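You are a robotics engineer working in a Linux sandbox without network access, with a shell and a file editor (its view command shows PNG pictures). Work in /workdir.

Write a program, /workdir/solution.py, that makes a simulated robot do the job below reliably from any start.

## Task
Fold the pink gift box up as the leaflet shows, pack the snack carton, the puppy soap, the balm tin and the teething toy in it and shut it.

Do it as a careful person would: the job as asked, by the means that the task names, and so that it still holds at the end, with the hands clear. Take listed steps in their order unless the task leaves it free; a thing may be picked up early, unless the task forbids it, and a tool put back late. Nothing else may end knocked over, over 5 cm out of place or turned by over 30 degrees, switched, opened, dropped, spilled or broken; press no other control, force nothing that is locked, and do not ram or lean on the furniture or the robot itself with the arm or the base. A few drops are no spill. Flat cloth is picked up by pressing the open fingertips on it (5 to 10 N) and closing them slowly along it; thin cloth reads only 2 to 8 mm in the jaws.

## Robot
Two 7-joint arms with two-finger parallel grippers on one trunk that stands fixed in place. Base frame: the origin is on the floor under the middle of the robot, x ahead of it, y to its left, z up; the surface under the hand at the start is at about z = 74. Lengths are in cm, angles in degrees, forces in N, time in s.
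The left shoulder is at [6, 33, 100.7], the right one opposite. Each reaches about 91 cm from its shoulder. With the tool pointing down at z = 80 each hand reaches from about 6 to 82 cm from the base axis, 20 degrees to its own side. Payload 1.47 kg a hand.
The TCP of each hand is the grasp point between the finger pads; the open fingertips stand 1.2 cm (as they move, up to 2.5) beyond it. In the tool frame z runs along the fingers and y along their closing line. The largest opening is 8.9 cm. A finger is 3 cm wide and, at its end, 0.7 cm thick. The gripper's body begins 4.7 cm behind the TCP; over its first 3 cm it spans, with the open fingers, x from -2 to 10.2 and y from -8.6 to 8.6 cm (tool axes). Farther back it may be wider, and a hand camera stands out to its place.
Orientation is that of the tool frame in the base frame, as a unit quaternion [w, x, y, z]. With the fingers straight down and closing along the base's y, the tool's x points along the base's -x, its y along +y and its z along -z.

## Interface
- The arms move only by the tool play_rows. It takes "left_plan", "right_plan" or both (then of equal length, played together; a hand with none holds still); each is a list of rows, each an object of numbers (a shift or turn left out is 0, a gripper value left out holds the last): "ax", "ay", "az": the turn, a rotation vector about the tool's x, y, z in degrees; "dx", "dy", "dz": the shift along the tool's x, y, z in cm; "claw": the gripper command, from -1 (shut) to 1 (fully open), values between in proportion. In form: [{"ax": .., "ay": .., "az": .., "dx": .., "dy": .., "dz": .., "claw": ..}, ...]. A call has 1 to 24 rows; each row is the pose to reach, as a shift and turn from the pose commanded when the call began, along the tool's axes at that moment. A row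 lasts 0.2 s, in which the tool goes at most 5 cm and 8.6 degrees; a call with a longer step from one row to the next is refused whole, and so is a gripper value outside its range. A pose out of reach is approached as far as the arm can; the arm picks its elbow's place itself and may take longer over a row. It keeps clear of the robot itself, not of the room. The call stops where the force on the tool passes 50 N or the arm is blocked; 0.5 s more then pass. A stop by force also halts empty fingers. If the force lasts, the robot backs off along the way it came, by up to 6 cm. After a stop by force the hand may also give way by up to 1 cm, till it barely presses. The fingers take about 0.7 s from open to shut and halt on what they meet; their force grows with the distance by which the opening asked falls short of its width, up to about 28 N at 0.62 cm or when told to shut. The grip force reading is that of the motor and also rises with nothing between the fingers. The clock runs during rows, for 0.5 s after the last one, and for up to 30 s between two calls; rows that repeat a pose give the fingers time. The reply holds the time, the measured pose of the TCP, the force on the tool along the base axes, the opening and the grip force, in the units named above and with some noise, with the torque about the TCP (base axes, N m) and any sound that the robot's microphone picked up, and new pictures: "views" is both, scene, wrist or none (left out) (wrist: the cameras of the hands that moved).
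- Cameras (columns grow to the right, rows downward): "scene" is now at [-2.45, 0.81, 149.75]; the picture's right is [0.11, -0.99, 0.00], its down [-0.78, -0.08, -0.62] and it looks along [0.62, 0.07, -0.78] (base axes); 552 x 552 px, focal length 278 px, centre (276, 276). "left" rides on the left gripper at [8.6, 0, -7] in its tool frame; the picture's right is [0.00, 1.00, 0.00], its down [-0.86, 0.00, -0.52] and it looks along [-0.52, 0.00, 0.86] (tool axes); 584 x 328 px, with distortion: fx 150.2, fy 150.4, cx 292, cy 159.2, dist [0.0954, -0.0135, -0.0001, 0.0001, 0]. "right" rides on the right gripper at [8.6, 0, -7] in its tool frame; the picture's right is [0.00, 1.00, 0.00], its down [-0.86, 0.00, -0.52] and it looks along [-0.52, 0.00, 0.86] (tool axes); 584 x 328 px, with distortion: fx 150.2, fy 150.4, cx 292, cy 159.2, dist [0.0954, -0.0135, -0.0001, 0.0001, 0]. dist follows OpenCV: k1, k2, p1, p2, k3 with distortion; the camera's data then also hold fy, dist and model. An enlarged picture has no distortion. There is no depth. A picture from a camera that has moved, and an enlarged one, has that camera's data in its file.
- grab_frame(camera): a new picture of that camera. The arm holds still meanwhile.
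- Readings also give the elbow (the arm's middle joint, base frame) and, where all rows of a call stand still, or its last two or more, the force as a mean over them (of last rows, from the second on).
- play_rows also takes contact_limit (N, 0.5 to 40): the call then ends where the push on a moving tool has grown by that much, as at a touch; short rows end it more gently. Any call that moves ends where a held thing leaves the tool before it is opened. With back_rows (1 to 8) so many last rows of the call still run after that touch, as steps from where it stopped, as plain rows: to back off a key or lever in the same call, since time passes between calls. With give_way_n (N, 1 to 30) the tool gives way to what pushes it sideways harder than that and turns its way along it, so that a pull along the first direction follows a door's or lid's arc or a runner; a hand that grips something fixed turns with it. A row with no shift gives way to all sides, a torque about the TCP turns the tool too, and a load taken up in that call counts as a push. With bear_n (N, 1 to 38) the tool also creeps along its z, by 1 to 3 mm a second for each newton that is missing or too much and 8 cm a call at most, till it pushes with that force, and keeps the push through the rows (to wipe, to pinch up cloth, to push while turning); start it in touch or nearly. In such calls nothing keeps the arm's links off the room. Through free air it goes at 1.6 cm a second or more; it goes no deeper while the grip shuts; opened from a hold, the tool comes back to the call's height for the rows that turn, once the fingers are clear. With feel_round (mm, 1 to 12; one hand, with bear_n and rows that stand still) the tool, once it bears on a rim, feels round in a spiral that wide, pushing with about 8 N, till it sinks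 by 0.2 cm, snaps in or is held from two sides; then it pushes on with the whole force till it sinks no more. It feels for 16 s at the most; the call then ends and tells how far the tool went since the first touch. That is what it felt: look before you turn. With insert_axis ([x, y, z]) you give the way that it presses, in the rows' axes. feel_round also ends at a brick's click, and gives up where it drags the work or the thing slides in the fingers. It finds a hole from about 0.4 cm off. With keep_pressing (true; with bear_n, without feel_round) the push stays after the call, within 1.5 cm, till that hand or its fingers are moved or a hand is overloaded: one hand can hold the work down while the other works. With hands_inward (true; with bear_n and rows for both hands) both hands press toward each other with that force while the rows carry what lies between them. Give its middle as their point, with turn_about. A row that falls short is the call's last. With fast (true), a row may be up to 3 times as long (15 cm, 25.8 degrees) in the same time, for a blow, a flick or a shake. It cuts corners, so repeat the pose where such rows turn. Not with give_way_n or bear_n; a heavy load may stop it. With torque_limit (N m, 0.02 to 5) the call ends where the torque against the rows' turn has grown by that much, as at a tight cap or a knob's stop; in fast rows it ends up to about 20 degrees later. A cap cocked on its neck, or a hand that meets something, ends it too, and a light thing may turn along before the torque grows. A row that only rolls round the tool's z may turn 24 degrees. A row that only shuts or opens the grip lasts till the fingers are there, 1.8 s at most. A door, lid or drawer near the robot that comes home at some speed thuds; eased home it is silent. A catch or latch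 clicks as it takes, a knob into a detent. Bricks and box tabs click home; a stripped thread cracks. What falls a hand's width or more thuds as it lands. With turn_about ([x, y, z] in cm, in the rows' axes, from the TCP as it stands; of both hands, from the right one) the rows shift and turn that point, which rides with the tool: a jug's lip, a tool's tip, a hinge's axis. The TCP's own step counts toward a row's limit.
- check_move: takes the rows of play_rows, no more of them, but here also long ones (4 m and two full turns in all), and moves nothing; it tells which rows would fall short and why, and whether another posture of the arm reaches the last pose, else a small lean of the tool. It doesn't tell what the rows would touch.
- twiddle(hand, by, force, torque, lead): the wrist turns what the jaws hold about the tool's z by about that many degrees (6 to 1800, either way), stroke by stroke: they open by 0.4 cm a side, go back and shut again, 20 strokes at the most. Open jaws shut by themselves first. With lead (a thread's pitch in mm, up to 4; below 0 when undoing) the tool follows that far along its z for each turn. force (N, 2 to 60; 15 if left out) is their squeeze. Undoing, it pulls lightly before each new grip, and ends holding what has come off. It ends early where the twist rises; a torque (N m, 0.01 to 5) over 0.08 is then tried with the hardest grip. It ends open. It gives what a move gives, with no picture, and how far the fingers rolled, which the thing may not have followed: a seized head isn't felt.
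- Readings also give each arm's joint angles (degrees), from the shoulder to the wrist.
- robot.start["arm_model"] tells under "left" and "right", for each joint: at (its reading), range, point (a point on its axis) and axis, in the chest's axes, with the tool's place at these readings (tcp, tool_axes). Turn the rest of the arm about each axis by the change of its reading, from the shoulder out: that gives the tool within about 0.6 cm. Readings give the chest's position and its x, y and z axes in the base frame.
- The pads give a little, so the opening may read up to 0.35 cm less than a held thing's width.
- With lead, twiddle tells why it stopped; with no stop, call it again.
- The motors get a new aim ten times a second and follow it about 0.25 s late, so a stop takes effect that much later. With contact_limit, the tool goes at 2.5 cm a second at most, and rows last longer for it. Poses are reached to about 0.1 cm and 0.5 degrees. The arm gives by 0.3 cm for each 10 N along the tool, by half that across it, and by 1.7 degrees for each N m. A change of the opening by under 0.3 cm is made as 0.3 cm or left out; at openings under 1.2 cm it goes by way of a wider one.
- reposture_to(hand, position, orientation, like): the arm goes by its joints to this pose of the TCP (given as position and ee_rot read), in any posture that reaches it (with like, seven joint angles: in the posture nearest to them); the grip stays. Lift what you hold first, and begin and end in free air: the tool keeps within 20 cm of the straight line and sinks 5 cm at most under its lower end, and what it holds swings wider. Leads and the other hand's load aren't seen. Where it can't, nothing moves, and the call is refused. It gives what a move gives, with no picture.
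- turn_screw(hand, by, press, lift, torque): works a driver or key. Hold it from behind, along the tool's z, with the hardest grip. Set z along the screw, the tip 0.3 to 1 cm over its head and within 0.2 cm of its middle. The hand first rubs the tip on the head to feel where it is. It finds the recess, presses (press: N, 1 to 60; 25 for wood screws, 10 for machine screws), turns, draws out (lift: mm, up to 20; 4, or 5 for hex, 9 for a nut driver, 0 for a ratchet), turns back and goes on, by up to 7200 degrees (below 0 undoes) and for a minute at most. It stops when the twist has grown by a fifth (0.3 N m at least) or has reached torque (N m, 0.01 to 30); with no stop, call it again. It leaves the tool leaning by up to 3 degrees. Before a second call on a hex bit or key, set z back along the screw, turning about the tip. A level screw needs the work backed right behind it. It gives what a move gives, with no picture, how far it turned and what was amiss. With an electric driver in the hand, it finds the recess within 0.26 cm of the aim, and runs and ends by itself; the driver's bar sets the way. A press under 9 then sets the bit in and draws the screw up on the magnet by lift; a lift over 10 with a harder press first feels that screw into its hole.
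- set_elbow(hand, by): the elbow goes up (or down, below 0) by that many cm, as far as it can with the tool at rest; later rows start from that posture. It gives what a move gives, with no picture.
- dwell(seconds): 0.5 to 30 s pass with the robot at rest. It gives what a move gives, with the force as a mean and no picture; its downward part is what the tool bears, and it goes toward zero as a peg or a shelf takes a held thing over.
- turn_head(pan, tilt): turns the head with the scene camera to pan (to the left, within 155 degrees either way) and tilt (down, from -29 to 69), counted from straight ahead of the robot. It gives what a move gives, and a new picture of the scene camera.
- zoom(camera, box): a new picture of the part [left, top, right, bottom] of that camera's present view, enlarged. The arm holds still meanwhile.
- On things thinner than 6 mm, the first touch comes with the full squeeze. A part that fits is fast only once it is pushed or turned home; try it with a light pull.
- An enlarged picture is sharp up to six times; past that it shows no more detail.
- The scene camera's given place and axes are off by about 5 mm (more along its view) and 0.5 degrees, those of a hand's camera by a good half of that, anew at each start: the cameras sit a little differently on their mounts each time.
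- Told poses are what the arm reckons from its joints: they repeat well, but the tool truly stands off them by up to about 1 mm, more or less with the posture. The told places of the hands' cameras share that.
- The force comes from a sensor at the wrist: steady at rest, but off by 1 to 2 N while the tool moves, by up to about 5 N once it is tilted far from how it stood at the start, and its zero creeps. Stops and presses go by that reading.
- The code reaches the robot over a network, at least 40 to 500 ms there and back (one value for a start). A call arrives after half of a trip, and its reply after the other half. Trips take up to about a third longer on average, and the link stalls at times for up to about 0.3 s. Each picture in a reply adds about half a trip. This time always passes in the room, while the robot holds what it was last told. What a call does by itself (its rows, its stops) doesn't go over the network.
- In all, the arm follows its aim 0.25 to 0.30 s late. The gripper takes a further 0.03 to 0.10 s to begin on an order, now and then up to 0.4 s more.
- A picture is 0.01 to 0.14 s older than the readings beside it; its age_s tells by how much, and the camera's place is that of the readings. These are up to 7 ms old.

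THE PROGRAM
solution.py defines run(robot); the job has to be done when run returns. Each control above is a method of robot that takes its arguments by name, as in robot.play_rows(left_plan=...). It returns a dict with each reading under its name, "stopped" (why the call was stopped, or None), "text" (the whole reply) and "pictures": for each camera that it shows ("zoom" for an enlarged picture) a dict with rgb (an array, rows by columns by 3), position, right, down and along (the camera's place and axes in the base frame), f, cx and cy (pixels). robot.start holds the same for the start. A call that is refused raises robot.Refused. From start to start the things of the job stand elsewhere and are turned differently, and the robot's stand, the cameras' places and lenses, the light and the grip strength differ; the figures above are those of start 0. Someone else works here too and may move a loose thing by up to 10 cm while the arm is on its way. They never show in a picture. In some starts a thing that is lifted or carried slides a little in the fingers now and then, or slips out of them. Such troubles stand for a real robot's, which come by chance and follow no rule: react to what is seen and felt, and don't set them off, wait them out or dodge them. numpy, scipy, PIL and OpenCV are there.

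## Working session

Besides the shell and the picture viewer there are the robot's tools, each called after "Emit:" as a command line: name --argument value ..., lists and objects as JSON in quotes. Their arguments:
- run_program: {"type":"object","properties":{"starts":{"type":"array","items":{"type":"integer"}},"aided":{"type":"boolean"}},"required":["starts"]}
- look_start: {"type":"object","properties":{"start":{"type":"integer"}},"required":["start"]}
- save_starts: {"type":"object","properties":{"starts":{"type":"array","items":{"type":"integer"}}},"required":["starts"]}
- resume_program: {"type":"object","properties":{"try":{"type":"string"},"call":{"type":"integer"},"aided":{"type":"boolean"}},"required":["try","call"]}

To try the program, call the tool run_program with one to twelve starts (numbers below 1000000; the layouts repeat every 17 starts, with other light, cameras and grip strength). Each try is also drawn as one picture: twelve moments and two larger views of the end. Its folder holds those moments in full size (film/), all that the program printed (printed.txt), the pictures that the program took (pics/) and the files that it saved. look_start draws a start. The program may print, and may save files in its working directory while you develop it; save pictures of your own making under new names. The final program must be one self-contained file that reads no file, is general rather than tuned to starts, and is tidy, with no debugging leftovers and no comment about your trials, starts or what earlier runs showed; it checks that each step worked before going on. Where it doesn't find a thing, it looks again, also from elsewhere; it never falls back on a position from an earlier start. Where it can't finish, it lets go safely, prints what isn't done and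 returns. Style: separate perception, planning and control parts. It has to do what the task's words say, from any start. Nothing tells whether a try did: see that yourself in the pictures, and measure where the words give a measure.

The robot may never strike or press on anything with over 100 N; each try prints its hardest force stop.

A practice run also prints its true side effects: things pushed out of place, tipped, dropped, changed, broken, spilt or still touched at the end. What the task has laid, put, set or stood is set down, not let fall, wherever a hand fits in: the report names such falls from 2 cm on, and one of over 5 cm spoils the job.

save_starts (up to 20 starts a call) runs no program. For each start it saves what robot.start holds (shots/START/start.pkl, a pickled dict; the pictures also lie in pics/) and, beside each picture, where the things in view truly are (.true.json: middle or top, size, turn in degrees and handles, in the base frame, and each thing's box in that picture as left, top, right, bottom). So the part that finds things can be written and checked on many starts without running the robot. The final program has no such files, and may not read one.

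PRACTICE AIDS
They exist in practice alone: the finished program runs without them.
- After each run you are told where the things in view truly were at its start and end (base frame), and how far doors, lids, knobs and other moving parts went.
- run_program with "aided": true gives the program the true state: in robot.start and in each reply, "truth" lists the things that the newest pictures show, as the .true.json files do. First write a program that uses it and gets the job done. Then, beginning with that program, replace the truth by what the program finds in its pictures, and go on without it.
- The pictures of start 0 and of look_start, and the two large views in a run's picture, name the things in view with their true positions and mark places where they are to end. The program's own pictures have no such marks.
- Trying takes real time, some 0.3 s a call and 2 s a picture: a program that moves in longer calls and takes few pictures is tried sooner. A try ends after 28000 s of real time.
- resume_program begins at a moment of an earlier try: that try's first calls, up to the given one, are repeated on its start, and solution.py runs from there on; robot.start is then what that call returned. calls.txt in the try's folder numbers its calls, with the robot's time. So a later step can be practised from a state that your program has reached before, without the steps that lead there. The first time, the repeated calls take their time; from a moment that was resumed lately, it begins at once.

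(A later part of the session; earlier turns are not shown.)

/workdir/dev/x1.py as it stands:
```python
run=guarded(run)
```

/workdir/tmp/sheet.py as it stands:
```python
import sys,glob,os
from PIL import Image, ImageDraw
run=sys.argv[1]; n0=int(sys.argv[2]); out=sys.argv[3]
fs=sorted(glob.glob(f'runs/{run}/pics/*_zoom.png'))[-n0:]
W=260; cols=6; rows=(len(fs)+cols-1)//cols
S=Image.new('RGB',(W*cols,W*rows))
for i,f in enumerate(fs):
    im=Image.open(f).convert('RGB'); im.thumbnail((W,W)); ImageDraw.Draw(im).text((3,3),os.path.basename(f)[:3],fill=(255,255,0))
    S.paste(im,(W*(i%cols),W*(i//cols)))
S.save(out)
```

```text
truly, at the end (base frame, cm): pink gift box middle [47.9, 21.6, 74.1], turned -91.0 degrees; snack carton middle [49.9, 17.8, 75.3], turned -2.0 degrees; pink gift box inside top [48.3, 21.6, 74.3], turned -91.0 degrees; puppy soap middle [51.5, 24.9, 75.2], turned -93.0 degrees; balm tin middle [47.0, 26.1, 75.2], turned -96.0 degrees; teething toy middle [44.5, 19.1, 75.2], turned -91.0 degrees; pink gift box left wall top middle [48.1, 30.2, 79.9], turned to 93.1 degrees (shut 90.0, open 0.0); pink gift box left front ear middle [44.8, 30.2, 76.9], turned to 89.5 degrees (shut 90.0, open 0.0); pink gift box left outer wall middle [48.1, 30.5, 77.1], turned to 89.6 degrees (shut 90.0, open 0.0); pink gift box left lid wing middle [48.1, 29.2, 77.7], turned to 93.3 degrees (shut 90.0, open 0.0); pink gift box left inner wall middle [48.1, 29.8, 77.1], turned to 87.0 degrees (shut 90.0, open 0.0); gift goods board middle [56.0, -12.8, 74.6], turned -105.0 degrees; pink gift box right wall top middle [47.7, 13.1, 79.9], turned to 93.8 degrees (shut 90.0, open 0.0); pink gift box left back ear middle [51.4, 30.1, 76.9], turned to 89.5 degrees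 (shut 90.0, open 0.0); pink gift box right outer wall middle [47.7, 12.8, 77.1], turned to 89.6 degrees (shut 90.0, open 0.0); pink gift box right front ear middle [44.4, 13.2, 76.9], turned to 89.5 degrees (shut 90.0, open 0.0)
truly, parts that move: pink gift box right front ear turns from 90 (shut) to 0 (open) degrees: -0 at the start, -50.3 to 155.2 on the way, 89.5 at the end; pink gift box right inner wall turns from 90 (shut) to 0 (open) degrees: 0 at the start, 0 to 109.6 on the way, 86.3 at the end; pink gift box front wall turns from 90 (shut) to 0 (open) degrees: 0 at the start, -0.2 to 152.3 on the way, 89.4 at the end; pink gift box right outer wall turns from 90 (shut) to 0 (open) degrees: -0 at the start, -0 to 90.5 on the way, 89.6 at the end; pink gift box right wall top turns from 90 (shut) to 0 (open) degrees: 0 at the start, -0.4 to 126.8 on the way, 93.8 at the end; pink gift box right back ear turns from 90 (shut) to 0 (open) degrees: 0 at the start, -27.8 to 147.2 on the way, 89.5 at the end; pink gift box left front ear turns from 90 (shut) to 0 (open) degrees: -0 at the start, -50.3 to 152.9 on the way, 89.5 at the end; pink gift box back wall turns from 90 (shut) to 0 (open) degrees: -0 at the start, -0.8 to 148.1 on the way, 91 at the end
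The gift box is folded, packed and shut.

start 5001: the program ran to its end; ended at 847 s after 375 calls; force stops 0; side effects: none; picture: runs/064_start5001/film.png
truly, at the start (base frame, cm): pink gift box middle [55.9, 21.1, 74.1], turned -101.0 degrees; snack carton middle [67.8, -24.6, 75.8], turned -171.0 degrees; pink gift box inside top [56.3, 21.0, 74.3], turned -101.0 degrees; puppy soap middle [72.7, -30.7, 75.7], turned -164.0 degrees; balm tin middle [70.4, -17.1, 75.7], turned -168.0 degrees; teething toy middle [65.4, -11.6, 75.7], turned -163.0 degrees; pink gift box right outer wall middle [53.7, 9.6, 74.1], turned to -0.0 degrees (shut 90.0, open 0.0); pink gift box right front ear middle [45.3, 11.8, 74.1], turned to -0.0 degrees (shut 90.0, open 0.0); pink gift box right wall top middle [53.1, 6.4, 74.1], turned to 0.0 degrees (shut 90.0, open 0.0); pink gift box front wall middle [47.3, 22.7, 74.1], turned to 0.0 degrees (shut 90.0, open 0.0); pink gift box right inner wall middle [52.5, 3.3, 74.1], turned to 0.0 degrees (shut 90.0, open 0.0); pink gift box right back ear middle [62.3, 8.6, 74.1], turned to 0.0 degrees (shut 90.0, open 0.0); pink gift box back wall middle [64.5, 19.4, 74.1], turned to -0.0 degrees (shut 90.0, open 0.0); pink gift box left front ear middle [49.5, 33.6, 74.1], turned to -0.0 degrees (shut 90.0, open 0.0); pink gift box left outer wall middle [58.1, 32.6, 74.1], turned to -0.0 degrees (shut 90.0, open 0.0); pink gift box right lid wing middle [71.3, 8.1, 74.1], turned to 0.0 degrees (shut 90.0, open 0.0)
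truly, at the end (base frame, cm): pink gift box middle [47.6, 14.0, 74.1], turned -93.0 degrees; snack carton middle [49.4, 10.2, 75.3], turned -3.0 degrees; pink gift box inside top [48.0, 14.0, 74.3], turned -93.0 degrees; puppy soap middle [51.2, 17.4, 75.2], turned -94.0 degrees; balm tin middle [46.7, 18.3, 75.2], turned -149.0 degrees; teething toy middle [44.1, 11.4, 75.2], turned -91.0 degrees; pink gift box left wall top middle [48.1, 22.5, 79.9], turned to 94.2 degrees (shut 90.0, open 0.0); pink gift box left front ear middle [44.8, 22.7, 76.9], turned to 89.5 degrees (shut 90.0, open 0.0); pink gift box left lid wing middle [48.0, 21.7, 77.8], turned to 92.0 degrees (shut 90.0, open 0.0); pink gift box left outer wall middle [48.1, 22.9, 77.1], turned to 89.6 degrees (shut 90.0, open 0.0); pink gift box left inner wall middle [48.0, 22.2, 77.0], turned to 86.0 degrees (shut 90.0, open 0.0); pink gift box right wall top middle [47.2, 5.5, 79.9], turned to 93.8 degrees (shut 90.0, open 0.0); pink gift box left back ear middle [51.3, 22.4, 76.9], turned to 89.5 degrees (shut 90.0, open 0.0); pink gift box right outer wall middle [47.2, 5.2, 77.1], turned to 89.6 degrees (shut 90.0, open 0.0); pink gift box right front ear middle [43.9, 5.7, 76.9], turned to 89.5 degrees (shut 90.0, open 0.0); pink gift box right inner wall middle [47.2, 5.9, 77.1], turned to 86.3 degrees (shut 90.0, open 0.0)
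truly, parts that move: pink gift box right outer wall turns from 90 (shut) to 0 (open) degrees: -0 at the start, -0 to 90.5 on the way, 89.6 at the end; pink gift box right front ear turns from 90 (shut) to 0 (open) degrees: -0 at the start, -49.3 to 152 on the way, 89.5 at the end; pink gift box right wall top turns from 90 (shut) to 0 (open) degrees: 0 at the start, -0.4 to 126.5 on the way, 93.8 at the end; pink gift box front wall turns from 90 (shut) to 0 (open) degrees: 0 at the start, -0.1 to 152.1 on the way, 89.4 at the end; pink gift box right inner wall turns from 90 (shut) to 0 (open) degrees: 0 at the start, 0 to 109.6 on the way, 86.3 at the end; pink gift box right back ear turns from 90 (shut) to 0 (open) degrees: 0 at the start, -39.4 to 146.6 on the way, 89.5 at the end; pink gift box back wall turns from 90 (shut) to 0 (open) degrees: -0 at the start, -0.6 to 150.9 on the way, 91 at the end; pink gift box left front ear turns from 90 (shut) to 0 (open) degrees: -0 at the start, -49.3 to 153.4 on the way, 89.5 at the end
The gift box is folded, packed and shut.

start 5002: the program ran to its end; ended at 172 s after 86 calls; force stops 0; side effects: none; picture: runs/064_start5002/film.png
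truly, at the start (base frame, cm): pink gift box middle [55.9, 20.7, 74.1], turned -109.0 degrees; snack carton middle [70.8, -14.6, 75.8], turned 117.0 degrees; pink gift box inside top [56.2, 20.5, 74.3], turned -109.0 degrees; puppy soap middle [66.5, -21.1, 75.7], turned 124.0 degrees; balm tin middle [78.7, -14.7, 75.7], turned 120.0 degrees; teething toy middle [82.5, -8.3, 75.7], turned 125.0 degrees; pink gift box right front ear middle [44.1, 12.9, 74.1], turned to -0.0 degrees (shut 90.0, open 0.0); pink gift box front wall middle [47.6, 23.5, 74.1], turned to 0.0 degrees (shut 90.0, open 0.0); pink gift box right outer wall middle [52.1, 9.5, 74.1], turned to -0.0 degrees (shut 90.0, open 0.0); pink gift box right wall top middle [51.0, 6.5, 74.1], turned to 0.0 degrees (shut 90.0, open 0.0); pink gift box right inner wall middle [50.0, 3.4, 74.1], turned to 0.0 degrees (shut 90.0, open 0.0); pink gift box left front ear middle [51.2, 34.0, 74.1], turned to -0.0 degrees (shut 90.0, open 0.0); pink gift box right back ear middle [60.5, 7.4, 74.1], turned to 0.0 degrees (shut 90.0, open 0.0); pink gift box back wall middle [64.2, 17.8, 74.1], turned to -0.0 degrees (shut 90.0, open 0.0); pink gift box left outer wall middle [59.6, 31.8, 74.1], turned to -0.0 degrees (shut 90.0, open 0.0); pink gift box left wall top middle [60.7, 34.8, 74.1], turned to 0.0 degrees (shut 90.0, open 0.0)
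truly, at the end (base frame, cm): pink gift box middle [52.4, 11.7, 74.2], turned -126.0 degrees; snack carton middle [70.8, -14.6, 75.8], turned 117.0 degrees; pink gift box inside top [52.7, 11.5, 74.3], turned -126.0 degrees; puppy soap middle [66.5, -21.1, 75.7], turned 124.0 degrees; balm tin middle [78.7, -14.7, 75.7], turned 120.0 degrees; teething toy middle [82.5, -8.3, 75.7], turned 125.0 degrees; pink gift box tuck flap middle [48.7, 14.4, 90.4], turned to -3.2 degrees (shut 90.0, open 0.0); pink gift box left lid wing middle [58.7, 19.3, 84.2], turned to 1.1 degrees (shut 90.0, open 0.0); pink gift box right lid wing middle [47.3, 3.3, 84.2], turned to 0.3 degrees (shut 90.0, open 0.0); pink gift box lid middle [53.1, 11.3, 84.1], turned to 29.2 degrees (shut 90.0, open 0.0); pink gift box right back ear middle [51.9, -0.8, 77.2], turned to -39.9 degrees (shut 90.0, open 0.0); pink gift box right inner wall middle [41.8, -3.0, 74.2], turned to 0.1 degrees (shut 90.0, open 0.0); pink gift box right wall top middle [43.7, -0.4, 74.2], turned to -0.2 degrees (shut 90.0, open 0.0); pink gift box left front ear middle [51.8, 25.8, 74.2], turned to 0.0 degrees (shut 90.0, open 0.0); pink gift box front wall middle [45.3, 16.9, 74.2], turned to 0.1 degrees (shut 90.0, open 0.0); pink gift box right outer wall middle [45.5, 2.2, 74.2], turned to 0.0 degrees (shut 90.0, open 0.0)
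truly, parts that move: pink gift box right front ear turns from 90 (shut) to 0 (open) degrees: -0 at the start, -0 to 11.8 on the way, 1.2 at the end; pink gift box front wall turns from 90 (shut) to 0 (open) degrees: 0 at the start, -0.2 to 0.1 on the way, 0.1 at the end; pink gift box right outer wall turns from 90 (shut) to 0 (open) degrees: -0 at the start, -0 to 14 on the way, 0 at the end; pink gift box right wall top turns from 90 (shut) to 0 (open) degrees: 0 at the start, -0.4 to 3.2 on the way, -0.2 at the end; pink gift box right inner wall turns from 90 (shut) to 0 (open) degrees: 0 at the start, 0 to 2.3 on the way, 0.1 at the end; pink gift box left front ear turns from 90 (shut) to 0 (open) degrees: -0 at the start, -0 to 0.1 on the way, 0 at the end; pink gift box right back ear turns from 90 (shut) to 0 (open) degrees: 0 at the start, -70.6 to 0 on the way, -39.9 at the end; pink gift box back wall turns from 90 (shut) to 0 (open) degrees: -0 at the start, -0.8 to 159.9 on the way, 102.4 at the end
Not done: fold the box up, pack the goods, shut the box (the box is not to be seen as it should be).

start 5003: the program ran to its end; ended at 843 s after 373 calls; force stops 0; side effects: none; picture: runs/064_start5003/film.png
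truly, at the start (base frame, cm): pink gift box middle [55.5, 22.3, 74.1], turned -88.0 degrees; snack carton middle [59.9, -24.0, 75.8], turned -159.0 degrees; pink gift box inside top [55.9, 22.3, 74.3], turned -88.0 degrees; puppy soap middle [65.9, -29.1, 75.7], turned -152.0 degrees; balm tin middle [60.9, -16.2, 75.7], turned -156.0 degrees; teething toy middle [54.9, -11.8, 75.7], turned -151.0 degrees; pink gift box right front ear middle [47.3, 10.8, 74.1], turned to -0.0 degrees (shut 90.0, open 0.0); gift goods board middle [60.1, -20.7, 74.6], turned -156.0 degrees; pink gift box front wall middle [46.7, 21.9, 74.1], turned to 0.0 degrees (shut 90.0, open 0.0); pink gift box right outer wall middle [56.0, 10.6, 74.1], turned to -0.0 degrees (shut 90.0, open 0.0); pink gift box right wall top middle [56.1, 7.3, 74.1], turned to 0.0 degrees (shut 90.0, open 0.0); pink gift box right inner wall middle [56.3, 4.2, 74.1], turned to 0.0 degrees (shut 90.0, open 0.0); pink gift box right back ear middle [64.6, 11.6, 74.1], turned to 0.0 degrees (shut 90.0, open 0.0); pink gift box left front ear middle [46.4, 33.0, 74.1], turned to -0.0 degrees (shut 90.0, open 0.0); pink gift box back wall middle [64.3, 22.7, 74.1], turned to -0.0 degrees (shut 90.0, open 0.0); pink gift box left outer wall middle [55.0, 34.0, 74.1], turned to -0.0 degrees (shut 90.0, open 0.0)
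truly, at the end (base frame, cm): pink gift box middle [47.7, 14.1, 74.1], turned -92.0 degrees; snack carton middle [49.8, 10.1, 75.3], turned -2.0 degrees; pink gift box inside top [48.1, 14.1, 74.3], turned -92.0 degrees; puppy soap middle [51.4, 17.3, 75.2], turned -93.0 degrees; balm tin middle [47.0, 18.2, 75.2], turned -136.0 degrees; teething toy middle [44.4, 11.3, 75.2], turned -92.0 degrees; pink gift box left wall top middle [48.0, 22.6, 79.9], turned to 94.3 degrees (shut 90.0, open 0.0); pink gift box left front ear middle [44.7, 22.7, 77.0], turned to 89.5 degrees (shut 90.0, open 0.0); pink gift box left lid wing middle [47.9, 21.7, 77.8], turned to 92.6 degrees (shut 90.0, open 0.0); pink gift box left outer wall middle [48.1, 23.0, 77.1], turned to 89.6 degrees (shut 90.0, open 0.0); pink gift box left inner wall middle [48.0, 22.3, 77.0], turned to 85.9 degrees (shut 90.0, open 0.0); pink gift box right wall top middle [47.4, 5.6, 79.9], turned to 93.8 degrees (shut 90.0, open 0.0); pink gift box left back ear middle [51.3, 22.5, 76.9], turned to 89.5 degrees (shut 90.0, open 0.0); pink gift box right outer wall middle [47.4, 5.3, 77.1], turned to 89.6 degrees (shut 90.0, open 0.0); pink gift box right front ear middle [44.1, 5.7, 77.0], turned to 89.5 degrees (shut 90.0, open 0.0); pink gift box right inner wall middle [47.5, 5.9, 77.1], turned to 86.3 degrees (shut 90.0, open 0.0)
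truly, parts that move: pink gift box right front ear turns from 90 (shut) to 0 (open) degrees: -0 at the start, -51.7 to 150.3 on the way, 89.5 at the end; pink gift box front wall turns from 90 (shut) to 0 (open) degrees: 0 at the start, -0.2 to 152.7 on the way, 89.3 at the end; pink gift box right outer wall turns from 90 (shut) to 0 (open) degrees: -0 at the start, -0 to 90.5 on the way, 89.6 at the end; pink gift box right wall top turns from 90 (shut) to 0 (open) degrees: 0 at the start, -0.4 to 127 on the way, 93.8 at the end; pink gift box right inner wall turns from 90 (shut) to 0 (open) degrees: 0 at the start, 0 to 109.1 on the way, 86.3 at the end; pink gift box right back ear turns from 90 (shut) to 0 (open) degrees: 0 at the start, -38.9 to 146.3 on the way, 89.5 at the end; pink gift box left front ear turns from 90 (shut) to 0 (open) degrees: -0 at the start, -51.7 to 153.2 on the way, 89.5 at the end; pink gift box back wall turns from 90 (shut) to 0 (open) degrees: -0 at the start, -0.9 to 150.8 on the way, 91.1 at the end
The gift box is folded, packed and shut.

start 5004: the program ran to its end; ended at 867 s after 410 calls; force stops 0; side effects: none; picture: runs/064_start5004/film.png
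truly, at the start (base frame, cm): pink gift box middle [61.0, 19.5, 74.1], turned -139.0 degrees; snack carton middle [67.0, -24.9, 75.8], turned -105.0 degrees; pink gift box inside top [61.2, 19.2, 74.3], turned -139.0 degrees; puppy soap middle [74.6, -22.9, 75.7], turned -98.0 degrees; balm tin middle [61.2, -19.7, 75.7], turned -102.0 degrees; teething toy middle [54.2, -22.0, 75.7], turned -97.0 degrees; gift goods board middle [64.4, -22.9, 74.6], turned -102.0 degrees; pink gift box right inner wall middle [47.2, 7.6, 74.1], turned to 0.0 degrees (shut 90.0, open 0.0); pink gift box right wall top middle [49.6, 9.7, 74.1], turned to 0.0 degrees (shut 90.0, open 0.0); pink gift box right front ear middle [46.9, 18.8, 74.1], turned to -0.0 degrees (shut 90.0, open 0.0); pink gift box right outer wall middle [52.1, 11.8, 74.1], turned to -0.0 degrees (shut 90.0, open 0.0); pink gift box right back ear middle [58.2, 5.7, 74.1], turned to 0.0 degrees (shut 90.0, open 0.0); pink gift box front wall middle [55.2, 26.1, 74.1], turned to 0.0 degrees (shut 90.0, open 0.0); pink gift box right lid wing middle [65.0, -0.3, 74.1], turned to 0.0 degrees (shut 90.0, open 0.0); pink gift box back wall middle [66.7, 12.8, 74.1], turned to -0.0 degrees (shut 90.0, open 0.0)
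truly, at the end (base frame, cm): pink gift box middle [47.6, 14.1, 74.1], turned -91.0 degrees; snack carton middle [49.5, 10.4, 75.3], turned -1.0 degrees; pink gift box inside top [48.0, 14.1, 74.3], turned -91.0 degrees; puppy soap middle [51.1, 17.6, 75.2], turned -92.0 degrees; balm tin middle [46.6, 18.4, 75.2], turned -77.0 degrees; teething toy middle [44.2, 11.5, 75.2], turned -90.0 degrees; pink gift box left wall top middle [47.7, 22.7, 79.9], turned to 94.6 degrees (shut 90.0, open 0.0); pink gift box left front ear middle [44.3, 22.7, 76.9], turned to 89.5 degrees (shut 90.0, open 0.0); pink gift box left lid wing middle [47.6, 21.7, 77.8], turned to 93.7 degrees (shut 90.0, open 0.0); pink gift box left outer wall middle [47.7, 23.0, 77.1], turned to 89.6 degrees (shut 90.0, open 0.0); pink gift box left inner wall middle [47.6, 22.3, 77.0], turned to 85.6 degrees (shut 90.0, open 0.0); pink gift box right wall top middle [47.5, 5.6, 79.9], turned to 93.9 degrees (shut 90.0, open 0.0); pink gift box left back ear middle [50.9, 22.6, 76.9], turned to 89.5 degrees (shut 90.0, open 0.0); pink gift box right outer wall middle [47.5, 5.3, 77.1], turned to 89.6 degrees (shut 90.0, open 0.0); pink gift box right front ear middle [44.2, 5.7, 76.9], turned to 89.5 degrees (shut 90.0, open 0.0); pink gift box right inner wall middle [47.5, 6.0, 77.1], turned to 86.2 degrees (shut 90.0, open 0.0)
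truly, parts that move: pink gift box right inner wall turns from 90 (shut) to 0 (open) degrees: 0 at the start, 0 to 109.1 on the way, 86.2 at the end; pink gift box right wall top turns from 90 (shut) to 0 (open) degrees: 0 at the start, -0.5 to 126.7 on the way, 93.9 at the end; pink gift box right front ear turns from 90 (shut) to 0 (open) degrees: -0 at the start, -49.2 to 152.9 on the way, 89.5 at the end; pink gift box right outer wall turns from 90 (shut) to 0 (open) degrees: -0 at the start, -0 to 90.5 on the way, 89.6 at the end; pink gift box right back ear turns from 90 (shut) to 0 (open) degrees: 0 at the start, -43.5 to 146.5 on the way, 89.5 at the end; pink gift box front wall turns from 90 (shut) to 0 (open) degrees: 0 at the start, -0.1 to 152 on the way, 89.4 at the end; pink gift box right lid wing turns from 90 (shut) to 0 (open) degrees: 0 at the start, -0.2 to 172 on the way, 93.2 at the end; pink gift box back wall turns from 90 (shut) to 0 (open) degrees: -0 at the start, -0.6 to 152 on the way, 91 at the end
The gift box is folded, packed and shut.

start 5005: the program ran to its end; ended at 995 s after 391 calls; force stops 0; side effects: none; picture: runs/064_start5005/film.png
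truly, at the start (base frame, cm): pink gift box middle [57.5, 24.4, 74.1], turned -43.0 degrees; snack carton middle [60.7, -16.8, 75.8], turned 67.0 degrees; pink gift box inside top [57.8, 24.6, 74.3], turned -43.0 degrees; puppy soap middle [52.9, -17.8, 75.7], turned 74.0 degrees; balm tin middle [65.7, -22.9, 75.7], turned 70.0 degrees; teething toy middle [73.0, -21.6, 75.7], turned 75.0 degrees; pink gift box left front ear middle [43.5, 25.7, 74.1], turned to -0.0 degrees (shut 90.0, open 0.0); pink gift box front wall middle [51.5, 18.0, 74.1], turned to 0.0 degrees (shut 90.0, open 0.0); pink gift box left outer wall middle [48.9, 32.4, 74.1], turned to -0.0 degrees (shut 90.0, open 0.0); pink gift box left wall top middle [46.6, 34.7, 74.1], turned to 0.0 degrees (shut 90.0, open 0.0); pink gift box left inner wall middle [44.3, 36.8, 74.1], turned to 0.0 degrees (shut 90.0, open 0.0); pink gift box right front ear middle [59.6, 10.4, 74.1], turned to -0.0 degrees (shut 90.0, open 0.0); pink gift box left back ear middle [55.4, 38.3, 74.1], turned to 0.0 degrees (shut 90.0, open 0.0); pink gift box right outer wall middle [66.0, 16.3, 74.1], turned to -0.0 degrees (shut 90.0, open 0.0); pink gift box back wall middle [63.5, 30.8, 74.1], turned to -0.0 degrees (shut 90.0, open 0.0); pink gift box right wall top middle [68.4, 14.0, 74.1], turned to 0.0 degrees (shut 90.0, open 0.0)
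truly, at the end (base frame, cm): pink gift box middle [47.9, 14.1, 74.1], turned -91.0 degrees; snack carton middle [49.9, 10.3, 75.3], turned 178.0 degrees; pink gift box inside top [48.3, 14.1, 74.3], turned -91.0 degrees; puppy soap middle [51.6, 17.5, 75.2], turned 89.0 degrees; balm tin middle [47.1, 18.3, 75.2], turned 100.0 degrees; teething toy middle [44.7, 11.4, 75.2], turned 90.0 degrees; pink gift box left wall top middle [48.0, 22.6, 79.9], turned to 94.3 degrees (shut 90.0, open 0.0); pink gift box left front ear middle [44.7, 22.7, 76.9], turned to 89.5 degrees (shut 90.0, open 0.0); pink gift box left lid wing middle [48.0, 21.7, 77.8], turned to 93.1 degrees (shut 90.0, open 0.0); pink gift box left outer wall middle [48.1, 23.0, 77.1], turned to 89.6 degrees (shut 90.0, open 0.0); pink gift box left inner wall middle [48.0, 22.3, 77.0], turned to 85.9 degrees (shut 90.0, open 0.0); pink gift box right wall top middle [47.7, 5.6, 79.9], turned to 93.8 degrees (shut 90.0, open 0.0); pink gift box left back ear middle [51.3, 22.6, 76.9], turned to 89.5 degrees (shut 90.0, open 0.0); pink gift box right outer wall middle [47.7, 5.3, 77.1], turned to 89.6 degrees (shut 90.0, open 0.0); pink gift box right front ear middle [44.4, 5.7, 76.9], turned to 89.5 degrees (shut 90.0, open 0.0); pink gift box right inner wall middle [47.7, 5.9, 77.1], turned to 86.3 degrees (shut 90.0, open 0.0)
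truly, parts that move: pink gift box left front ear turns from 90 (shut) to 0 (open) degrees: -0 at the start, -50.9 to 153.6 on the way, 89.5 at the end; pink gift box front wall turns from 90 (shut) to 0 (open) degrees: 0 at the start, -0.1 to 152.5 on the way, 89.4 at the end; pink gift box left outer wall turns from 90 (shut) to 0 (open) degrees: -0 at the start, -0 to 90.5 on the way, 89.6 at the end; pink gift box left wall top turns from 90 (shut) to 0 (open) degrees: 0 at the start, 0 to 127.3 on the way, 94.3 at the end; pink gift box left inner wall turns from 90 (shut) to 0 (open) degrees: 0 at the start, 0 to 109.6 on the way, 85.9 at the end; pink gift box right front ear turns from 90 (shut) to 0 (open) degrees: -0 at the start, -50.9 to 152 on the way, 89.5 at the end; pink gift box left back ear turns from 90 (shut) to 0 (open) degrees: 0 at the start, -41.3 to 148.8 on the way, 89.5 at the end; pink gift box right outer wall turns from 90 (shut) to 0 (open) degrees: -0 at the start, -0 to 90.5 on the way, 89.6 at the end
The gift box is folded, packed and shut.

start 5006: the program ran to its end; ended at 884 s after 396 calls; force stops 0; side effects: none; picture: runs/064_start5006/film.png
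truly, at the start (base frame, cm): pink gift box middle [55.8, 30.3, 74.1], turned -82.0 degrees; snack carton middle [62.1, -10.0, 75.8], turned 46.0 degrees; pink gift box inside top [56.2, 30.3, 74.3], turned -82.0 degrees; puppy soap middle [54.5, -8.1, 75.7], turned 53.0 degrees; balm tin middle [64.6, -17.5, 75.7], turned 49.0 degrees; teething toy middle [71.9, -18.8, 75.7], turned 54.0 degrees; pink gift box front wall middle [47.1, 29.1, 74.1], turned to 0.0 degrees (shut 90.0, open 0.0); pink gift box right front ear middle [48.7, 18.1, 74.1], turned to -0.0 degrees (shut 90.0, open 0.0); pink gift box left front ear middle [45.7, 40.1, 74.1], turned to -0.0 degrees (shut 90.0, open 0.0); pink gift box right outer wall middle [57.3, 18.6, 74.1], turned to -0.0 degrees (shut 90.0, open 0.0); pink gift box right wall top middle [57.8, 15.4, 74.1], turned to 0.0 degrees (shut 90.0, open 0.0); pink gift box left outer wall middle [54.2, 41.9, 74.1], turned to -0.0 degrees (shut 90.0, open 0.0); pink gift box back wall middle [64.5, 31.4, 74.1], turned to -0.0 degrees (shut 90.0, open 0.0); pink gift box right inner wall middle [58.2, 12.3, 74.1], turned to 0.0 degrees (shut 90.0, open 0.0); pink gift box left wall top middle [53.8, 45.1, 74.1], turned to 0.0 degrees (shut 90.0, open 0.0); pink gift box right back ear middle [65.9, 20.4, 74.1], turned to 0.0 degrees (shut 90.0, open 0.0)
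truly, at the end (base frame, cm): pink gift box middle [47.6, 14.1, 74.1], turned -92.0 degrees; snack carton middle [49.2, 10.3, 75.3], turned 178.0 degrees; pink gift box inside top [48.0, 14.1, 74.3], turned -92.0 degrees; puppy soap middle [51.2, 17.4, 75.2], turned 86.0 degrees; balm tin middle [46.8, 18.6, 75.2], turned 70.0 degrees; teething toy middle [44.1, 11.6, 75.2], turned 88.0 degrees; pink gift box left wall top middle [47.9, 22.6, 79.9], turned to 94.4 degrees (shut 90.0, open 0.0); pink gift box left front ear middle [44.6, 22.7, 77.0], turned to 89.5 degrees (shut 90.0, open 0.0); pink gift box left lid wing middle [47.8, 21.7, 77.8], turned to 92.5 degrees (shut 90.0, open 0.0); pink gift box left outer wall middle [47.9, 22.9, 77.1], turned to 89.6 degrees (shut 90.0, open 0.0); pink gift box left inner wall middle [47.9, 22.3, 77.0], turned to 85.7 degrees (shut 90.0, open 0.0); pink gift box right wall top middle [47.3, 5.6, 79.9], turned to 93.8 degrees (shut 90.0, open 0.0); pink gift box left back ear middle [51.1, 22.5, 76.9], turned to 89.5 degrees (shut 90.0, open 0.0); pink gift box right outer wall middle [47.2, 5.3, 77.1], turned to 89.6 degrees (shut 90.0, open 0.0); pink gift box right front ear middle [43.9, 5.7, 77.0], turned to 89.5 degrees (shut 90.0, open 0.0); pink gift box right inner wall middle [47.3, 5.9, 77.1], turned to 86.3 degrees (shut 90.0, open 0.0)
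truly, parts that move: pink gift box front wall turns from 90 (shut) to 0 (open) degrees: 0 at the start, -0.1 to 152 on the way, 89.3 at the end; pink gift box right front ear turns from 90 (shut) to 0 (open) degrees: -0 at the start, -49.3 to 152.7 on the way, 89.5 at the end; pink gift box left front ear turns from 90 (shut) to 0 (open) degrees: -0 at the start, -49.3 to 155.9 on the way, 89.5 at the end; pink gift box right outer wall turns from 90 (shut) to 0 (open) degrees: -0 at the start, -0 to 90.5 on the way, 89.6 at the end; pink gift box right wall top turns from 90 (shut) to 0 (open) degrees: 0 at the start, -0.4 to 127.1 on the way, 93.8 at the end; pink gift box left outer wall turns from 90 (shut) to 0 (open) degrees: -0 at the start, -0 to 90.5 on the way, 89.6 at the end; pink gift box back wall turns from 90 (shut) to 0 (open) degrees: -0 at the start, -0.8 to 148.6 on the way, 91.1 at the end; pink gift box right inner wall turns from 90 (shut) to 0 (open) degrees: 0 at the start, 0 to 109.5 on the way, 86.3 at the end
The gift box is folded, packed and shut.
```

```bash
cd /workdir; cp solution.py tmp/solution_064.py; python3 tmp/sheet.py 064_start5002 12 tmp/s.png; sed -n 45,90p runs/064_start5002/calls.txt | tr '\n' ';'; sed -n 1090,1345p solution.py
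```

```text
45 84.2 s play_rows;46 85.8 s play_rows;47 86.1 s zoom;48 92.3 s play_rows;49 93.3 s play_rows;50 93.7 s zoom;51 96.8 s play_rows;52 97.1 s zoom;53 100.1 s play_rows;54 102.2 s play_rows;55 102.5 s zoom;56 108.6 s play_rows;57 112.0 s play_rows;58 115.0 s play_rows;59 130.8 s dwell;60 135.0 s play_rows;61 138.8 s play_rows;62 139.1 s zoom;63 141.1 s play_rows;64 144.3 s play_rows;65 146.8 s play_rows;66 147.1 s zoom;67 147.5 s zoom;68 148.2 s zoom;69 149.6 s play_rows;70 149.9 s zoom;71 150.4 s zoom;72 151.0 s zoom;73 153.3 s play_rows;74 153.6 s zoom;75 154.0 s zoom;76 154.7 s zoom;77 155.1 s zoom;78 155.7 s zoom;79 156.2 s zoom;80 156.8 s zoom;81 160.0 s play_rows;82 161.3 s play_rows;83 162.6 s play_rows;84 168.6 s play_rows;85 170.0 s play_rows;86 171.9 s play_rows;
class Hand:
    """Moves one hand through poses in the base frame."""

    def __init__(self, link, side):
        self.link, self.side, self.name = link, side, HAND[side]
        start = link.robot.start
        self.arm = Arm(side, start['arm_model'][self.name], vec(*start['chest position']))
        self.aim = self.pose()

    def reading(self, what):
        return np.array(self.link.readings[f'{self.name}_{what}'], float)

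    def pose(self):
        R = Rotation.from_quat(np.roll(self.reading('ee_rot'), -1)).as_matrix()
        return Pose(self.reading('position'), R, float(self.reading('width')))

    def joints(self):
        return self.reading('joint angles')

    def hull(self):
        return self.arm.forearm_hull(self.joints()) + hand_hull(self.pose())

    def resync(self):
        """Count further moves from where the hand is."""
        self.aim = self.pose()._replace(w=self.aim.w)

    def _encode(self, row):
        values = (*(row.p - self.aim.p) @ self.aim.R, *to_turn(self.aim.R.T @ row.R),
                  np.clip(2 * row.w / OPEN - 1, -1, 1))
        return dict(zip(('dx', 'dy', 'dz', 'ax', 'ay', 'az', 'claw'), np.round(values, 4).tolist()))

    def move(self, way, step=4.0, turn=7.5, carrying=False, **options):
        """Go through poses; False if a touch, the arm's reach or the loss of a load ended the move early."""
        rows = interpolate(self.aim, way, step, turn)
        while rows:
            batch = rows[:24]
            plan = {f'{self.name}_plan': [self._encode(row) for row in batch]}
            reply = self.link.call('play_rows', **plan, **options)
            stop = re.search(r'stopped in row (\d+)', reply['text']) if reply['stopped'] else None
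            done = min(int(stop[1]), len(batch)) if stop else len(batch)
            self.aim = batch[done - 1]
            short = norm(self.pose().p - self.aim.p) if 'out of reach' in reply['text'] else 0
            if reply['stopped'] or short or 'bear_n' in options:
                self.resync()
            if short > 2.5 or reply['stopped'] and (carrying or 'left the tool' not in reply['text']):
                return False
            rows = interpolate(self.aim, rows[done - 1 if stop else done:], step, turn)
        return True

    def shift(self, by, **options):
        return self.move([Pose(self.aim.p + by)], **options)

    def set_opening(self, w):
        self.move([Pose(w=w)] * 2)
        return self.pose().w

    def withdraw(self, distance):
        self.shift(-distance * self.aim.R[:, 2])
        self.resync()

    def rise_to(self, height):
        if self.aim.p[2] < TABLE + height:
            self.shift((TABLE + height - self.aim.p[2]) * Z)
            self.resync()

    def bear(self, force, direction=-Z, way=(Pose(),) * 4, **options):
        """Push with a force, at rest or along a way."""
        return self.move(way, bear_n=force, insert_axis=(direction @ self.aim.R).tolist(), **options)

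    def hold_down(self, force):
        self.bear(force, keep_pressing=True, give_way_n=1)

    def travel(self, goal, **options):
        """Go straight through free air, turning the way that the joints' ranges allow."""
        way, joints, here = [Pose(w=goal.w)], self.arm.posture(goal), self.joints()
        if joints is not None:
            for t in np.linspace(0, 1, int(np.abs(joints - here).max() / 30) + 2)[1:-1]:
                R = self.arm.forward(here + (joints - here) * t)[0].R
                way.append(Pose(self.aim.p + (goal.p - self.aim.p) * t, R))
        arrived = self.move(way + [goal], **options)
        self.resync()
        return arrived

    def reposture(self, goal):
        """Go by the joints to a pose, in an easy posture; needs room around the hand."""
        joints = self.arm.posture(goal)
        if joints is not None:
            quaternion = np.roll(Rotation.from_matrix(goal.R).as_quat(), 1)
            try:
                self.link.call('reposture_to', hand=self.name, position=goal.p.tolist(),
                               orientation=quaternion.tolist(), like=joints.tolist())
            except self.link.robot.Refused:
                pass
            self.resync()
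        self.travel(goal)

    def untwist(self):
        """Take up an easy posture again if the arm has drifted far from it; needs room around the hand."""
        joints = self.arm.posture(self.aim)
        if joints is not None and np.abs(joints - self.joints()).max() > 40:
            self.reposture(self.aim)


class Link:
    """The robot: its latest readings, its hands and its cameras."""

    def __init__(self, robot):
        self.robot, self.readings, self.clicks = robot, robot.start, 0
        self.hands = {side: Hand(self, side) for side in HAND}
        pictures = robot.start['pictures']
        self.cameras = {name: Camera(name, pictures[name], [0.25] * 6) for name in HAND.values()}
        self.cameras['scene'] = Camera('scene', pictures['scene'], (0.5, 0.5, 1, 0.5, 0.5, 0.5))
        self.head = View(self.cameras['scene'], pictures['scene'], []).told

    def call(self, control, **arguments):
        reply = getattr(self.robot, control)(**arguments)
        self.clicks += reply['text'].count('click')
        if 'left_position' in reply:
            self.readings = reply
        return reply

    def wait(self, seconds):
        self.call('dwell', seconds=seconds)

    def look(self, name, points, margin=3):
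        """An enlarged view of the points and a margin around them."""
        camera, eye, hull = self.cameras[name], self.head, []
        for hand in self.hands.values():
            if hand.name == name:
                p, R, _ = hand.pose()
                eye = Pose(p + R @ HAND_CAMERA.p, R @ HAND_CAMERA.R)
            else:
                hull += hand.hull()
        reply = self.call('zoom', camera=name, box=camera.window((points - eye.p) @ eye.R, margin))
        return View(camera, reply['pictures']['zoom'], hull)


class Bench:
    """What all steps share: the hands, and what is known of the table and the box."""

    def __init__(self, link):
        self.link, self.hands = link, link.hands
        self.box = self.edge = self.work = self.clutter = self.table_top = None

    def move(self, side, *way, **options):
        return self.hands[side].move([self.box.pose_to_base(pose) for pose in way], **options)

    def travel(self, side, pose):
        self.hands[side].travel(self.box.pose_to_base(pose))

    def reposture(self, side, pose):
        self.hands[side].reposture(self.box.pose_to_base(pose))

    def shift(self, side, *by, **options):
        self.hands[side].shift(self.box.R @ vec(*by), **options)

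    def pose(self, side):
        return self.box.pose_to_local(self.hands[side].pose())

    def park(self, side, height=16):
        self.hands[side].rise_to(height)
        self.travel(side, Pose(vec(side * 27, -4, height), leaning(side * 15, 0, 90 - 60 * side), 0))
        self.hands[side].untwist()

    def stand_aside(self):
        """Take both hands out of the head's view of the table."""
        for side, hand in self.hands.items():
            hand.rise_to(26)
            hand.reposture(Pose(vec(42, -side * 42, TABLE + 26), leaning(0, 0, -side * 90), OPEN))

    def look_at_table(self, camera='scene'):
        return self.link.look(camera, np.array(list(itertools.product((34, 100), (-35, 58), [TABLE]))))

    def track(self, *unknown, camera='scene'):
        """Measure the box anew; the creases named may be at any angle.

        If it isn't where it was, search the table with the head's camera, then with those of the hands.
        """
        def measure(guess):
            view = self.link.look(camera, np.vstack(guess.outlines()))
            box = measure_box(guess, view, unknown)
            return {agreement(box, view): box}

        fits = measure(self.box)
        for name, enough in (('scene', 0.8), ('right', 0.55), ('left', 0.55)):
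            if max(fits) < enough:
                fits.update(measure(search_box(self.box, self.look_at_table(name))))
        if max(fits) < 0.55:
            raise Unfinished('the box is not to be seen as it should be')
        self.box = fits[max(fits)]
        return self.box

    def hover(self, side, pose):
        """Go to a pose near the box, and follow the box if it was moved meanwhile."""
        for _ in range(4):
            before = self.box
            self.travel(side, pose)
            if norm(self.track().to_base(pose.p) - before.to_base(pose.p)) < 1:
                return
        raise Unfinished('the box does not lie still')

    def ease(self, side, *way):
        """Go gently to where a step begins; False, and back again, if something is in the way."""
        start = self.pose(side)._replace(w=None)
        if self.move(side, *way, step=0.5, contact_limit=10):
            return True
        self.move(side, start, step=1)
        self.track()
        return False

    def in_place(self, slack=1):
        u, v, _ = self.work.to_local(self.box.origin)
        return max(abs(u) / 1.5, abs(v) / 0.4, abs(wrap(self.box.yaw - self.work.yaw)) / 1.2) < slack

    def pinch_front(self, side):
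        pose = front_pinch_pose(side)
        self.reposture(side, shifted(pose, side * 10, -1, 9))
        self.hover(side, shifted(pose, 0, 0, 5))
        if self.move(side, pose, step=0.5, contact_limit=5) and self.hands[side].set_opening(0) < 0.7:
            return True
        self.release_front(side)
        return False

    def release_front(self, side):
        self.shift(side, 0, 0, 0.3)
        self.hands[side].set_opening(front_pinch_pose(side).w)
        self.hands[side].withdraw(6)

    def drag_box(self, place):
        """Slide the box, which the left hand pinches, to a place."""
        self.hands[LEFT].move([place.pose_to_base(self.pose(LEFT))._replace(w=None)], step=0.8, turn=2)
        self.box = self.box.changed(place.place())

    def bring_box(self, place):
        """Take the box by its front wall and slide it to a place."""
        if self.pinch_front(LEFT):
            self.track()
            self.drag_box(place)
            self.release_front(LEFT)
        self.park(LEFT)
        self.track()

    def realign(self, slack):
        """Bring the box back to the work place if it has strayed."""
        def fetch():
            if not self.in_place(slack):
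                self.bring_box(self.work)
            return self.in_place(slack)

        insist('bring the box back into place', fetch)

    def let_go(self):
        """Take both hands off whatever they hold, and out of the way."""
        for hand in self.hands.values():
            hand.resync()
```

View /workdir/tmp/s.png

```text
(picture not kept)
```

```bash
cd /workdir; sed -n 1388,1500p solution.py; sed -n 1594,1636p solution.py; sed -n 786,852p solution.py
```

```text
def insist(what, step, tries=3):
    """Repeat a step till its check says that it worked."""
    if not any(step() for _ in range(tries)):
        raise Unfinished(f'could not {what}')


class Folder:
    """Folds the walls of the box up and locks them."""

    def __init__(self, bench):
        self.bench, self.hands, self.wait = bench, bench.hands, bench.link.wait

    def slide_blank(self):
        """Slide the blank to the work place under the open fingertips of the left hand."""
        bench, hand = self.bench, self.hands[LEFT]
        if bench.in_place():
            return True
        R = leaning(0, 0, 0 if wrap(bench.work.yaw - bench.box.yaw) < -20 else 180)
        bench.hover(LEFT, tips_at(DRAG_POINT + 5 * Z, R, OPEN))
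        bench.move(LEFT, tips_at(DRAG_POINT + 0.6 * Z, R, OPEN))
        hand.bear(10)
        for _ in range(8):
            grip, start = bench.pose(LEFT)._replace(w=None), hand.pose()
            if (bench.in_place() or norm((grip.p - DRAG_POINT)[:2]) > 4 or abs(grip.R[1, 0]) > 0.5
                    or abs(hand.joints()[6]) > 140):
                break
            place = plan_slide(bench.box, bench.work, bench.edge, bench.clutter)
            # The wrist gives before the card starts to slide, and the fingertips creep on it.
            leg, turn = place.to_base(grip.p) - start.p, place.yaw - bench.box.yaw
            goal = Pose(start.p + 1.08 * leg + 0.3 * unit(leg), rot(Z, 1.2 * turn) @ start.R)
            hand.bear(10, way=[goal, goal], step=0.6)
            bench.box = bench.box.changed(place.place())
            bench.track()
        hand.rise_to(6)
        bench.track()
        return bench.in_place(1.4)

    def hold(self, side, u, v, w=0, above=10):
        """Hold the blank down at a spot, coming from before the lid."""
        def press():
            bench.hover(side, shifted(pose, 0, -v - above / 4, above))
            if bench.ease(side, pose):
                self.hands[side].hold_down(30)
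                bench.track()
            return norm(bench.pose(side).p - pose.p) < 1

        bench, pose = self.bench, holding_pose(side, u, v, w)
        insist('hold the blank down', press)

    def lid_end(self, angle, aside=0):
        return back_lift_pose(self.bench.box, angle, aside)

    def start_back_wall(self):
        """Tip the blank over the table's edge to get under the lid's end, and raise that."""
        bench = self.bench
        bench.hover(LEFT, shifted(self.lid_end(3, 4), 0, 0, 5))
        tipping = tips_at((4, -9, 0.5), leaning(15, 0, 60))
        bench.hover(RIGHT, shifted(tipping, 0, 0, 6))
        bench.move(LEFT, shifted(self.lid_end(3, 4), 0, 0, 5), self.lid_end(8, 4))
        bench.move(RIGHT, tipping)
        bench.move(RIGHT, shifted(tipping, 0, 0, -0.9), step=0.25)
        bench.move(LEFT, self.lid_end(8), step=1)
        bench.move(RIGHT, shifted(tipping, 0, 0, 0.5), step=0.3)
        self.hands[RIGHT].rise_to(7)
        pose = holding_pose(RIGHT, 2, 0)
        bench.travel(RIGHT, shifted(pose, 0, 0, 4))
        bench.move(RIGHT, pose)
        self.hands[RIGHT].hold_down(30)
        if bench.track('back')['back'] > 3:
            bench.move(LEFT, *map(self.lid_end, [*sweep(10, 28, 3), *sweep(35, 85, 5), *sweep(80, 30, 10)]))
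        else:
            self.hands[LEFT].withdraw(8)
        self.hands[RIGHT].rise_to(6)
        return bench.track('back')['back'] > 25

    def set_back_wall(self, overfold=160):
        """Lay the back wall over till its crease keeps it upright."""
        bench = self.bench
        self.hold(RIGHT, 18.5, 1.3, w=5, above=4)
        down_the_lid = [back_press_pose(128, radius) for radius in (17, 12, 8, 4.6)]
        bench.move(LEFT, *map(self.lid_end, sweep(bench.box['back'] - 8, 130, 5)))
        bench.move(LEFT, *down_the_lid, step=1.5)
        bench.move(LEFT, *map(back_press_pose, sweep(130, overfold, 3)))
        self.wait(15)
        bench.move(LEFT, *map(back_press_pose, sweep(overfold - 5, 130, 5)), *down_the_lid[::-1], step=1.5)
        bench.move(LEFT, *map(self.lid_end, sweep(128, 72, 5)))
        bench.box = bench.box.changed({'back': 90, 'left back ear': -18, 'right back ear': -18})
        return bench.track('back')['back'] > 83

    def set_front_wall(self, overfold=164):
        """Lift the front wall from below and lay it over till its crease keeps it upright."""
        bench = self.bench
        first = max(-12, bench.box['front'] - 25)

        def pose(angle):
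            return front_wall_pose(bench.box, angle)

        under = pose(first)
        bench.travel(RIGHT, shifted(under, 0, -2, 10))
        bench.move(RIGHT, shifted(under, 0, -2, 3))
        if bench.move(RIGHT, shifted(under, 0, -2, 0), under, step=0.5, contact_limit=8):
            bench.move(RIGHT, *map(pose, [*sweep(first + 4, 140, 4.7), *sweep(143, overfold, 3)]))
            self.wait(15)
            bench.move(RIGHT, *map(pose, sweep(155, 60, 8)))
            bench.box = bench.box.changed({'front': 90, 'left front ear': -28, 'right front ear': -28})
        bench.shift(RIGHT, 0, -2, 6)
        bench.park(RIGHT, 12)
        return bench.track('front')['front'] > 83

    def fold_ear(self, side, end, overfold=150):
        bench, name = self.bench, f'{HAND[side]} {end} ear'
        first = max(-42, bench.box[name] - 22)
    def run(self):
        bench, left, right = self.bench, self.hands[LEFT], self.hands[RIGHT]
        insist('slide the blank to the edge', self.slide_blank, 6)
        insist('measure the blank', bench.calibrate)
        insist('slide the blank to the edge', self.slide_blank, 6)
        insist('lift the back wall', self.start_back_wall)
        insist('fold the back wall', self.set_back_wall)
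        bench.move(LEFT, self.lid_end(72, 12))
        bench.park(LEFT)
        self.hold(LEFT, 4, 2)
        bench.park(RIGHT)
        insist('fold the front wall', self.set_front_wall)
        for end in ('back', 'front'):
            insist(f'fold the right {end} ear', lambda: self.fold_ear(RIGHT, end))
        bench.park(RIGHT)
        left.withdraw(9)
        bench.park(LEFT)
        bench.track()
        bench.realign(1.5)
        self.hold(RIGHT, 4, 0)
        for end in ('back', 'front'):
            insist(f'fold the left {end} ear', lambda: self.fold_ear(LEFT, end))
        insist('straighten the back wall', self.straighten_back_wall)
        insist('roll the left side in', lambda: self.roll_side(LEFT))
        right.hold_down(6)
        insist('lock the left side', lambda: self.lock_side(LEFT))
        right.withdraw(9)
        bench.park(RIGHT)
        bench.track()
        insist('take hold of the left side', lambda: self.pinch_side(LEFT))
        bench.track()
        insist('roll the right side in', lambda: self.roll_side(RIGHT))
        insist('lock the right side', lambda: self.lock_side(RIGHT))
        bench.work = bench.work.moved(4, 6)
        bench.drag_box(bench.work)
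        left.set_opening(3)
        for side in (RIGHT, LEFT):
            self.hands[side].withdraw(6)
            bench.shift(side, side * 12, -2, 2)
            bench.park(side)
        bench.track()


    return min(routes + [route(last, TURN_PER_CM)], key=lambda found: found[0])[1]


def leaning(toward_u, toward_v, camera):
    """Fingers down with the camera at a bearing, then the hand leant toward u and v by these angles."""
    upright = rot(Z, camera) @ np.diag([1.0, -1, -1])
    return from_turn(vec(-toward_v, toward_u, 0)) @ upright


def outward(side):
    return 90 - 90 * side


def tips_at(point, R, w=0, spot=(0, 0, 0)):
    """The pose that puts a spot of the hand, counted from between the fingertips, at a point."""
    return Pose(vec(*point) - R @ (vec(*spot) + tip_depth(w) * Z), R, w)


def touching_spot(R, corners, normal, softness=0.03):
    """Where the corners first meet a face with this normal."""
    height = corners @ R.T @ normal
    return np.average(corners, axis=0, weights=np.exp((height.min() - height) / softness))


def tips_against(point, normal, R):
    """Shut fingertips that touch a panel over a point of its middle plane."""
    return tips_at(point + normal * (HALF_CARD - (tip_corners() @ R.T @ normal).min()), R)


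def holding_pose(side, u, v, w=0):
    R = leaning(side * 25, 0, outward(side))
    return tips_at((side * u, v, 0.5), R, w, touching_spot(R, tip_corners(w), Z))


def back_lift_pose(box, angle, aside=0):
    """Left fingertips behind the far end of the lid, with the back wall at an angle.

    The fingers lie flat, or the card would slide off them; for a far box the hand swings toward the robot.
    """
    up, behind = vec(0, cos(angle), sin(angle)), vec(0, sin(angle), -cos(angle))
    swing = np.interp(box.origin[0], [47, 53], [0, 8]) * np.interp(angle, [30, 60], [1, 0])
    R = rot(Z, swing) @ leaning(-np.interp(angle, [8, 16, 35, 65, 120], [56, 71, 71, 55, 35]), 0, 90)
    return tips_against(vec(-5.5 - aside, HALF_WIDTH, HALF_CARD) + 19.2 * up, behind, R)


def back_press_pose(angle, radius=4.6):
    """Left fingertips on the outside of the back wall."""
    up, behind = vec(0, cos(angle), sin(angle)), vec(0, sin(angle), -cos(angle))
    R = leaning(-20, np.interp(angle, [80, 95, 110, 120, 150], [45, 33, 18, 8, 0]), 90)
    point = vec(-4.5, HALF_WIDTH, HALF_CARD) + radius * up + HALF_CARD * behind
    return tips_at(point, R, 0, touching_spot(R, tip_corners(), behind))


def front_wall_pose(box, angle):
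    """The side of the right fingers on the outside of the front wall.

    For a box far to the left the hand also leans aside, to keep its wrist away from the left shoulder.
    """
    up, before = vec(0, -cos(angle), sin(angle)), vec(0, -sin(angle), -cos(angle))
    lean, overlap = np.interp(angle, [40, 120], [38, 28]), np.interp(angle, [0, 25, 50], [2.0, 1.5, 1.1])
    slant = max(0, 90 - lean - angle)
    point = (vec(5, -HALF_WIDTH, HALF_CARD) + up * (5.75 - overlap * cos(slant))
             + before * (HALF_CARD + overlap * sin(slant)))
    aside = np.interp(box.origin[1], [19, 26], [0, 16])
    return tips_at(point, rot(X, lean) @ leaning(aside, 0, 90), 0, (1.5, 0, 0))
```

```bash
cd /workdir; ls runs/064_start5002/pics/*.png | xargs -n1 basename | tr '\n' ' '; ls runs/064_start5002/film; cat mk; ls tmp | tr '\n' ' '; cat tmp/x1.py 2>/dev/null | head -80
```

```text
000_left.png 000_right.png 000_scene.png 007_zoom.png 008_zoom.png 009_zoom.png 012_zoom.png 017_zoom.png 019_zoom.png 023_zoom.png 024_zoom.png 027_zoom.png 033_zoom.png 037_zoom.png 041_zoom.png 042_zoom.png 045_zoom.png 047_zoom.png 060_zoom.png 064_zoom.png 066_zoom.png 070_zoom.png 081_zoom.png 086_zoom.png 087_zoom.png 088_zoom.png 090_zoom.png 091_zoom.png 092_zoom.png 094_zoom.png 095_zoom.png 096_zoom.png 098_zoom.png 099_zoom.png 100_zoom.png 101_zoom.png 00_0s.png
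01_12s.png
02_28s.png
03_40s.png
04_53s.png
05_66s.png
06_83s.png
07_100s.png
08_115s.png
09_139s.png
10_155s.png
11_172s.png
#!/bin/bash
# mk            -> clean final solution;  mk x1 [x2..] -> with dev add-on and dev/x1.py
cd /workdir; cat src/*.py > solution.py
if [ -n "$1" ]; then cat dev/addon.py >> solution.py; for f in "$@"; do cat dev/$f.py >> solution.py; done; fi
python3 -m py_compile solution.py && wc -l solution.py
a.png arms.py audit.py b.png c.py c1.py carry.py carry2.py col.py d1.txt d2.txt dry.py dt e1.py ed.py g.py k.py lg lidreg.py log.txt m0.png m1.png m2.png mont.py off.py q.py r.py r2.py reg.py res.py s.png s204.png s205.png s207.png s208.png s210.png s214.png sheet.py sheet2.py show.sh sm solution_063.py solution_064.py src_048 src_054 src_056b src_059 src_062 src_063 sv.py t1.py t10.py t11.py t12.py t13.py t2.py t3.py t4.py t5.py t6.py t7.py t8.py t9.py v1.py 
```

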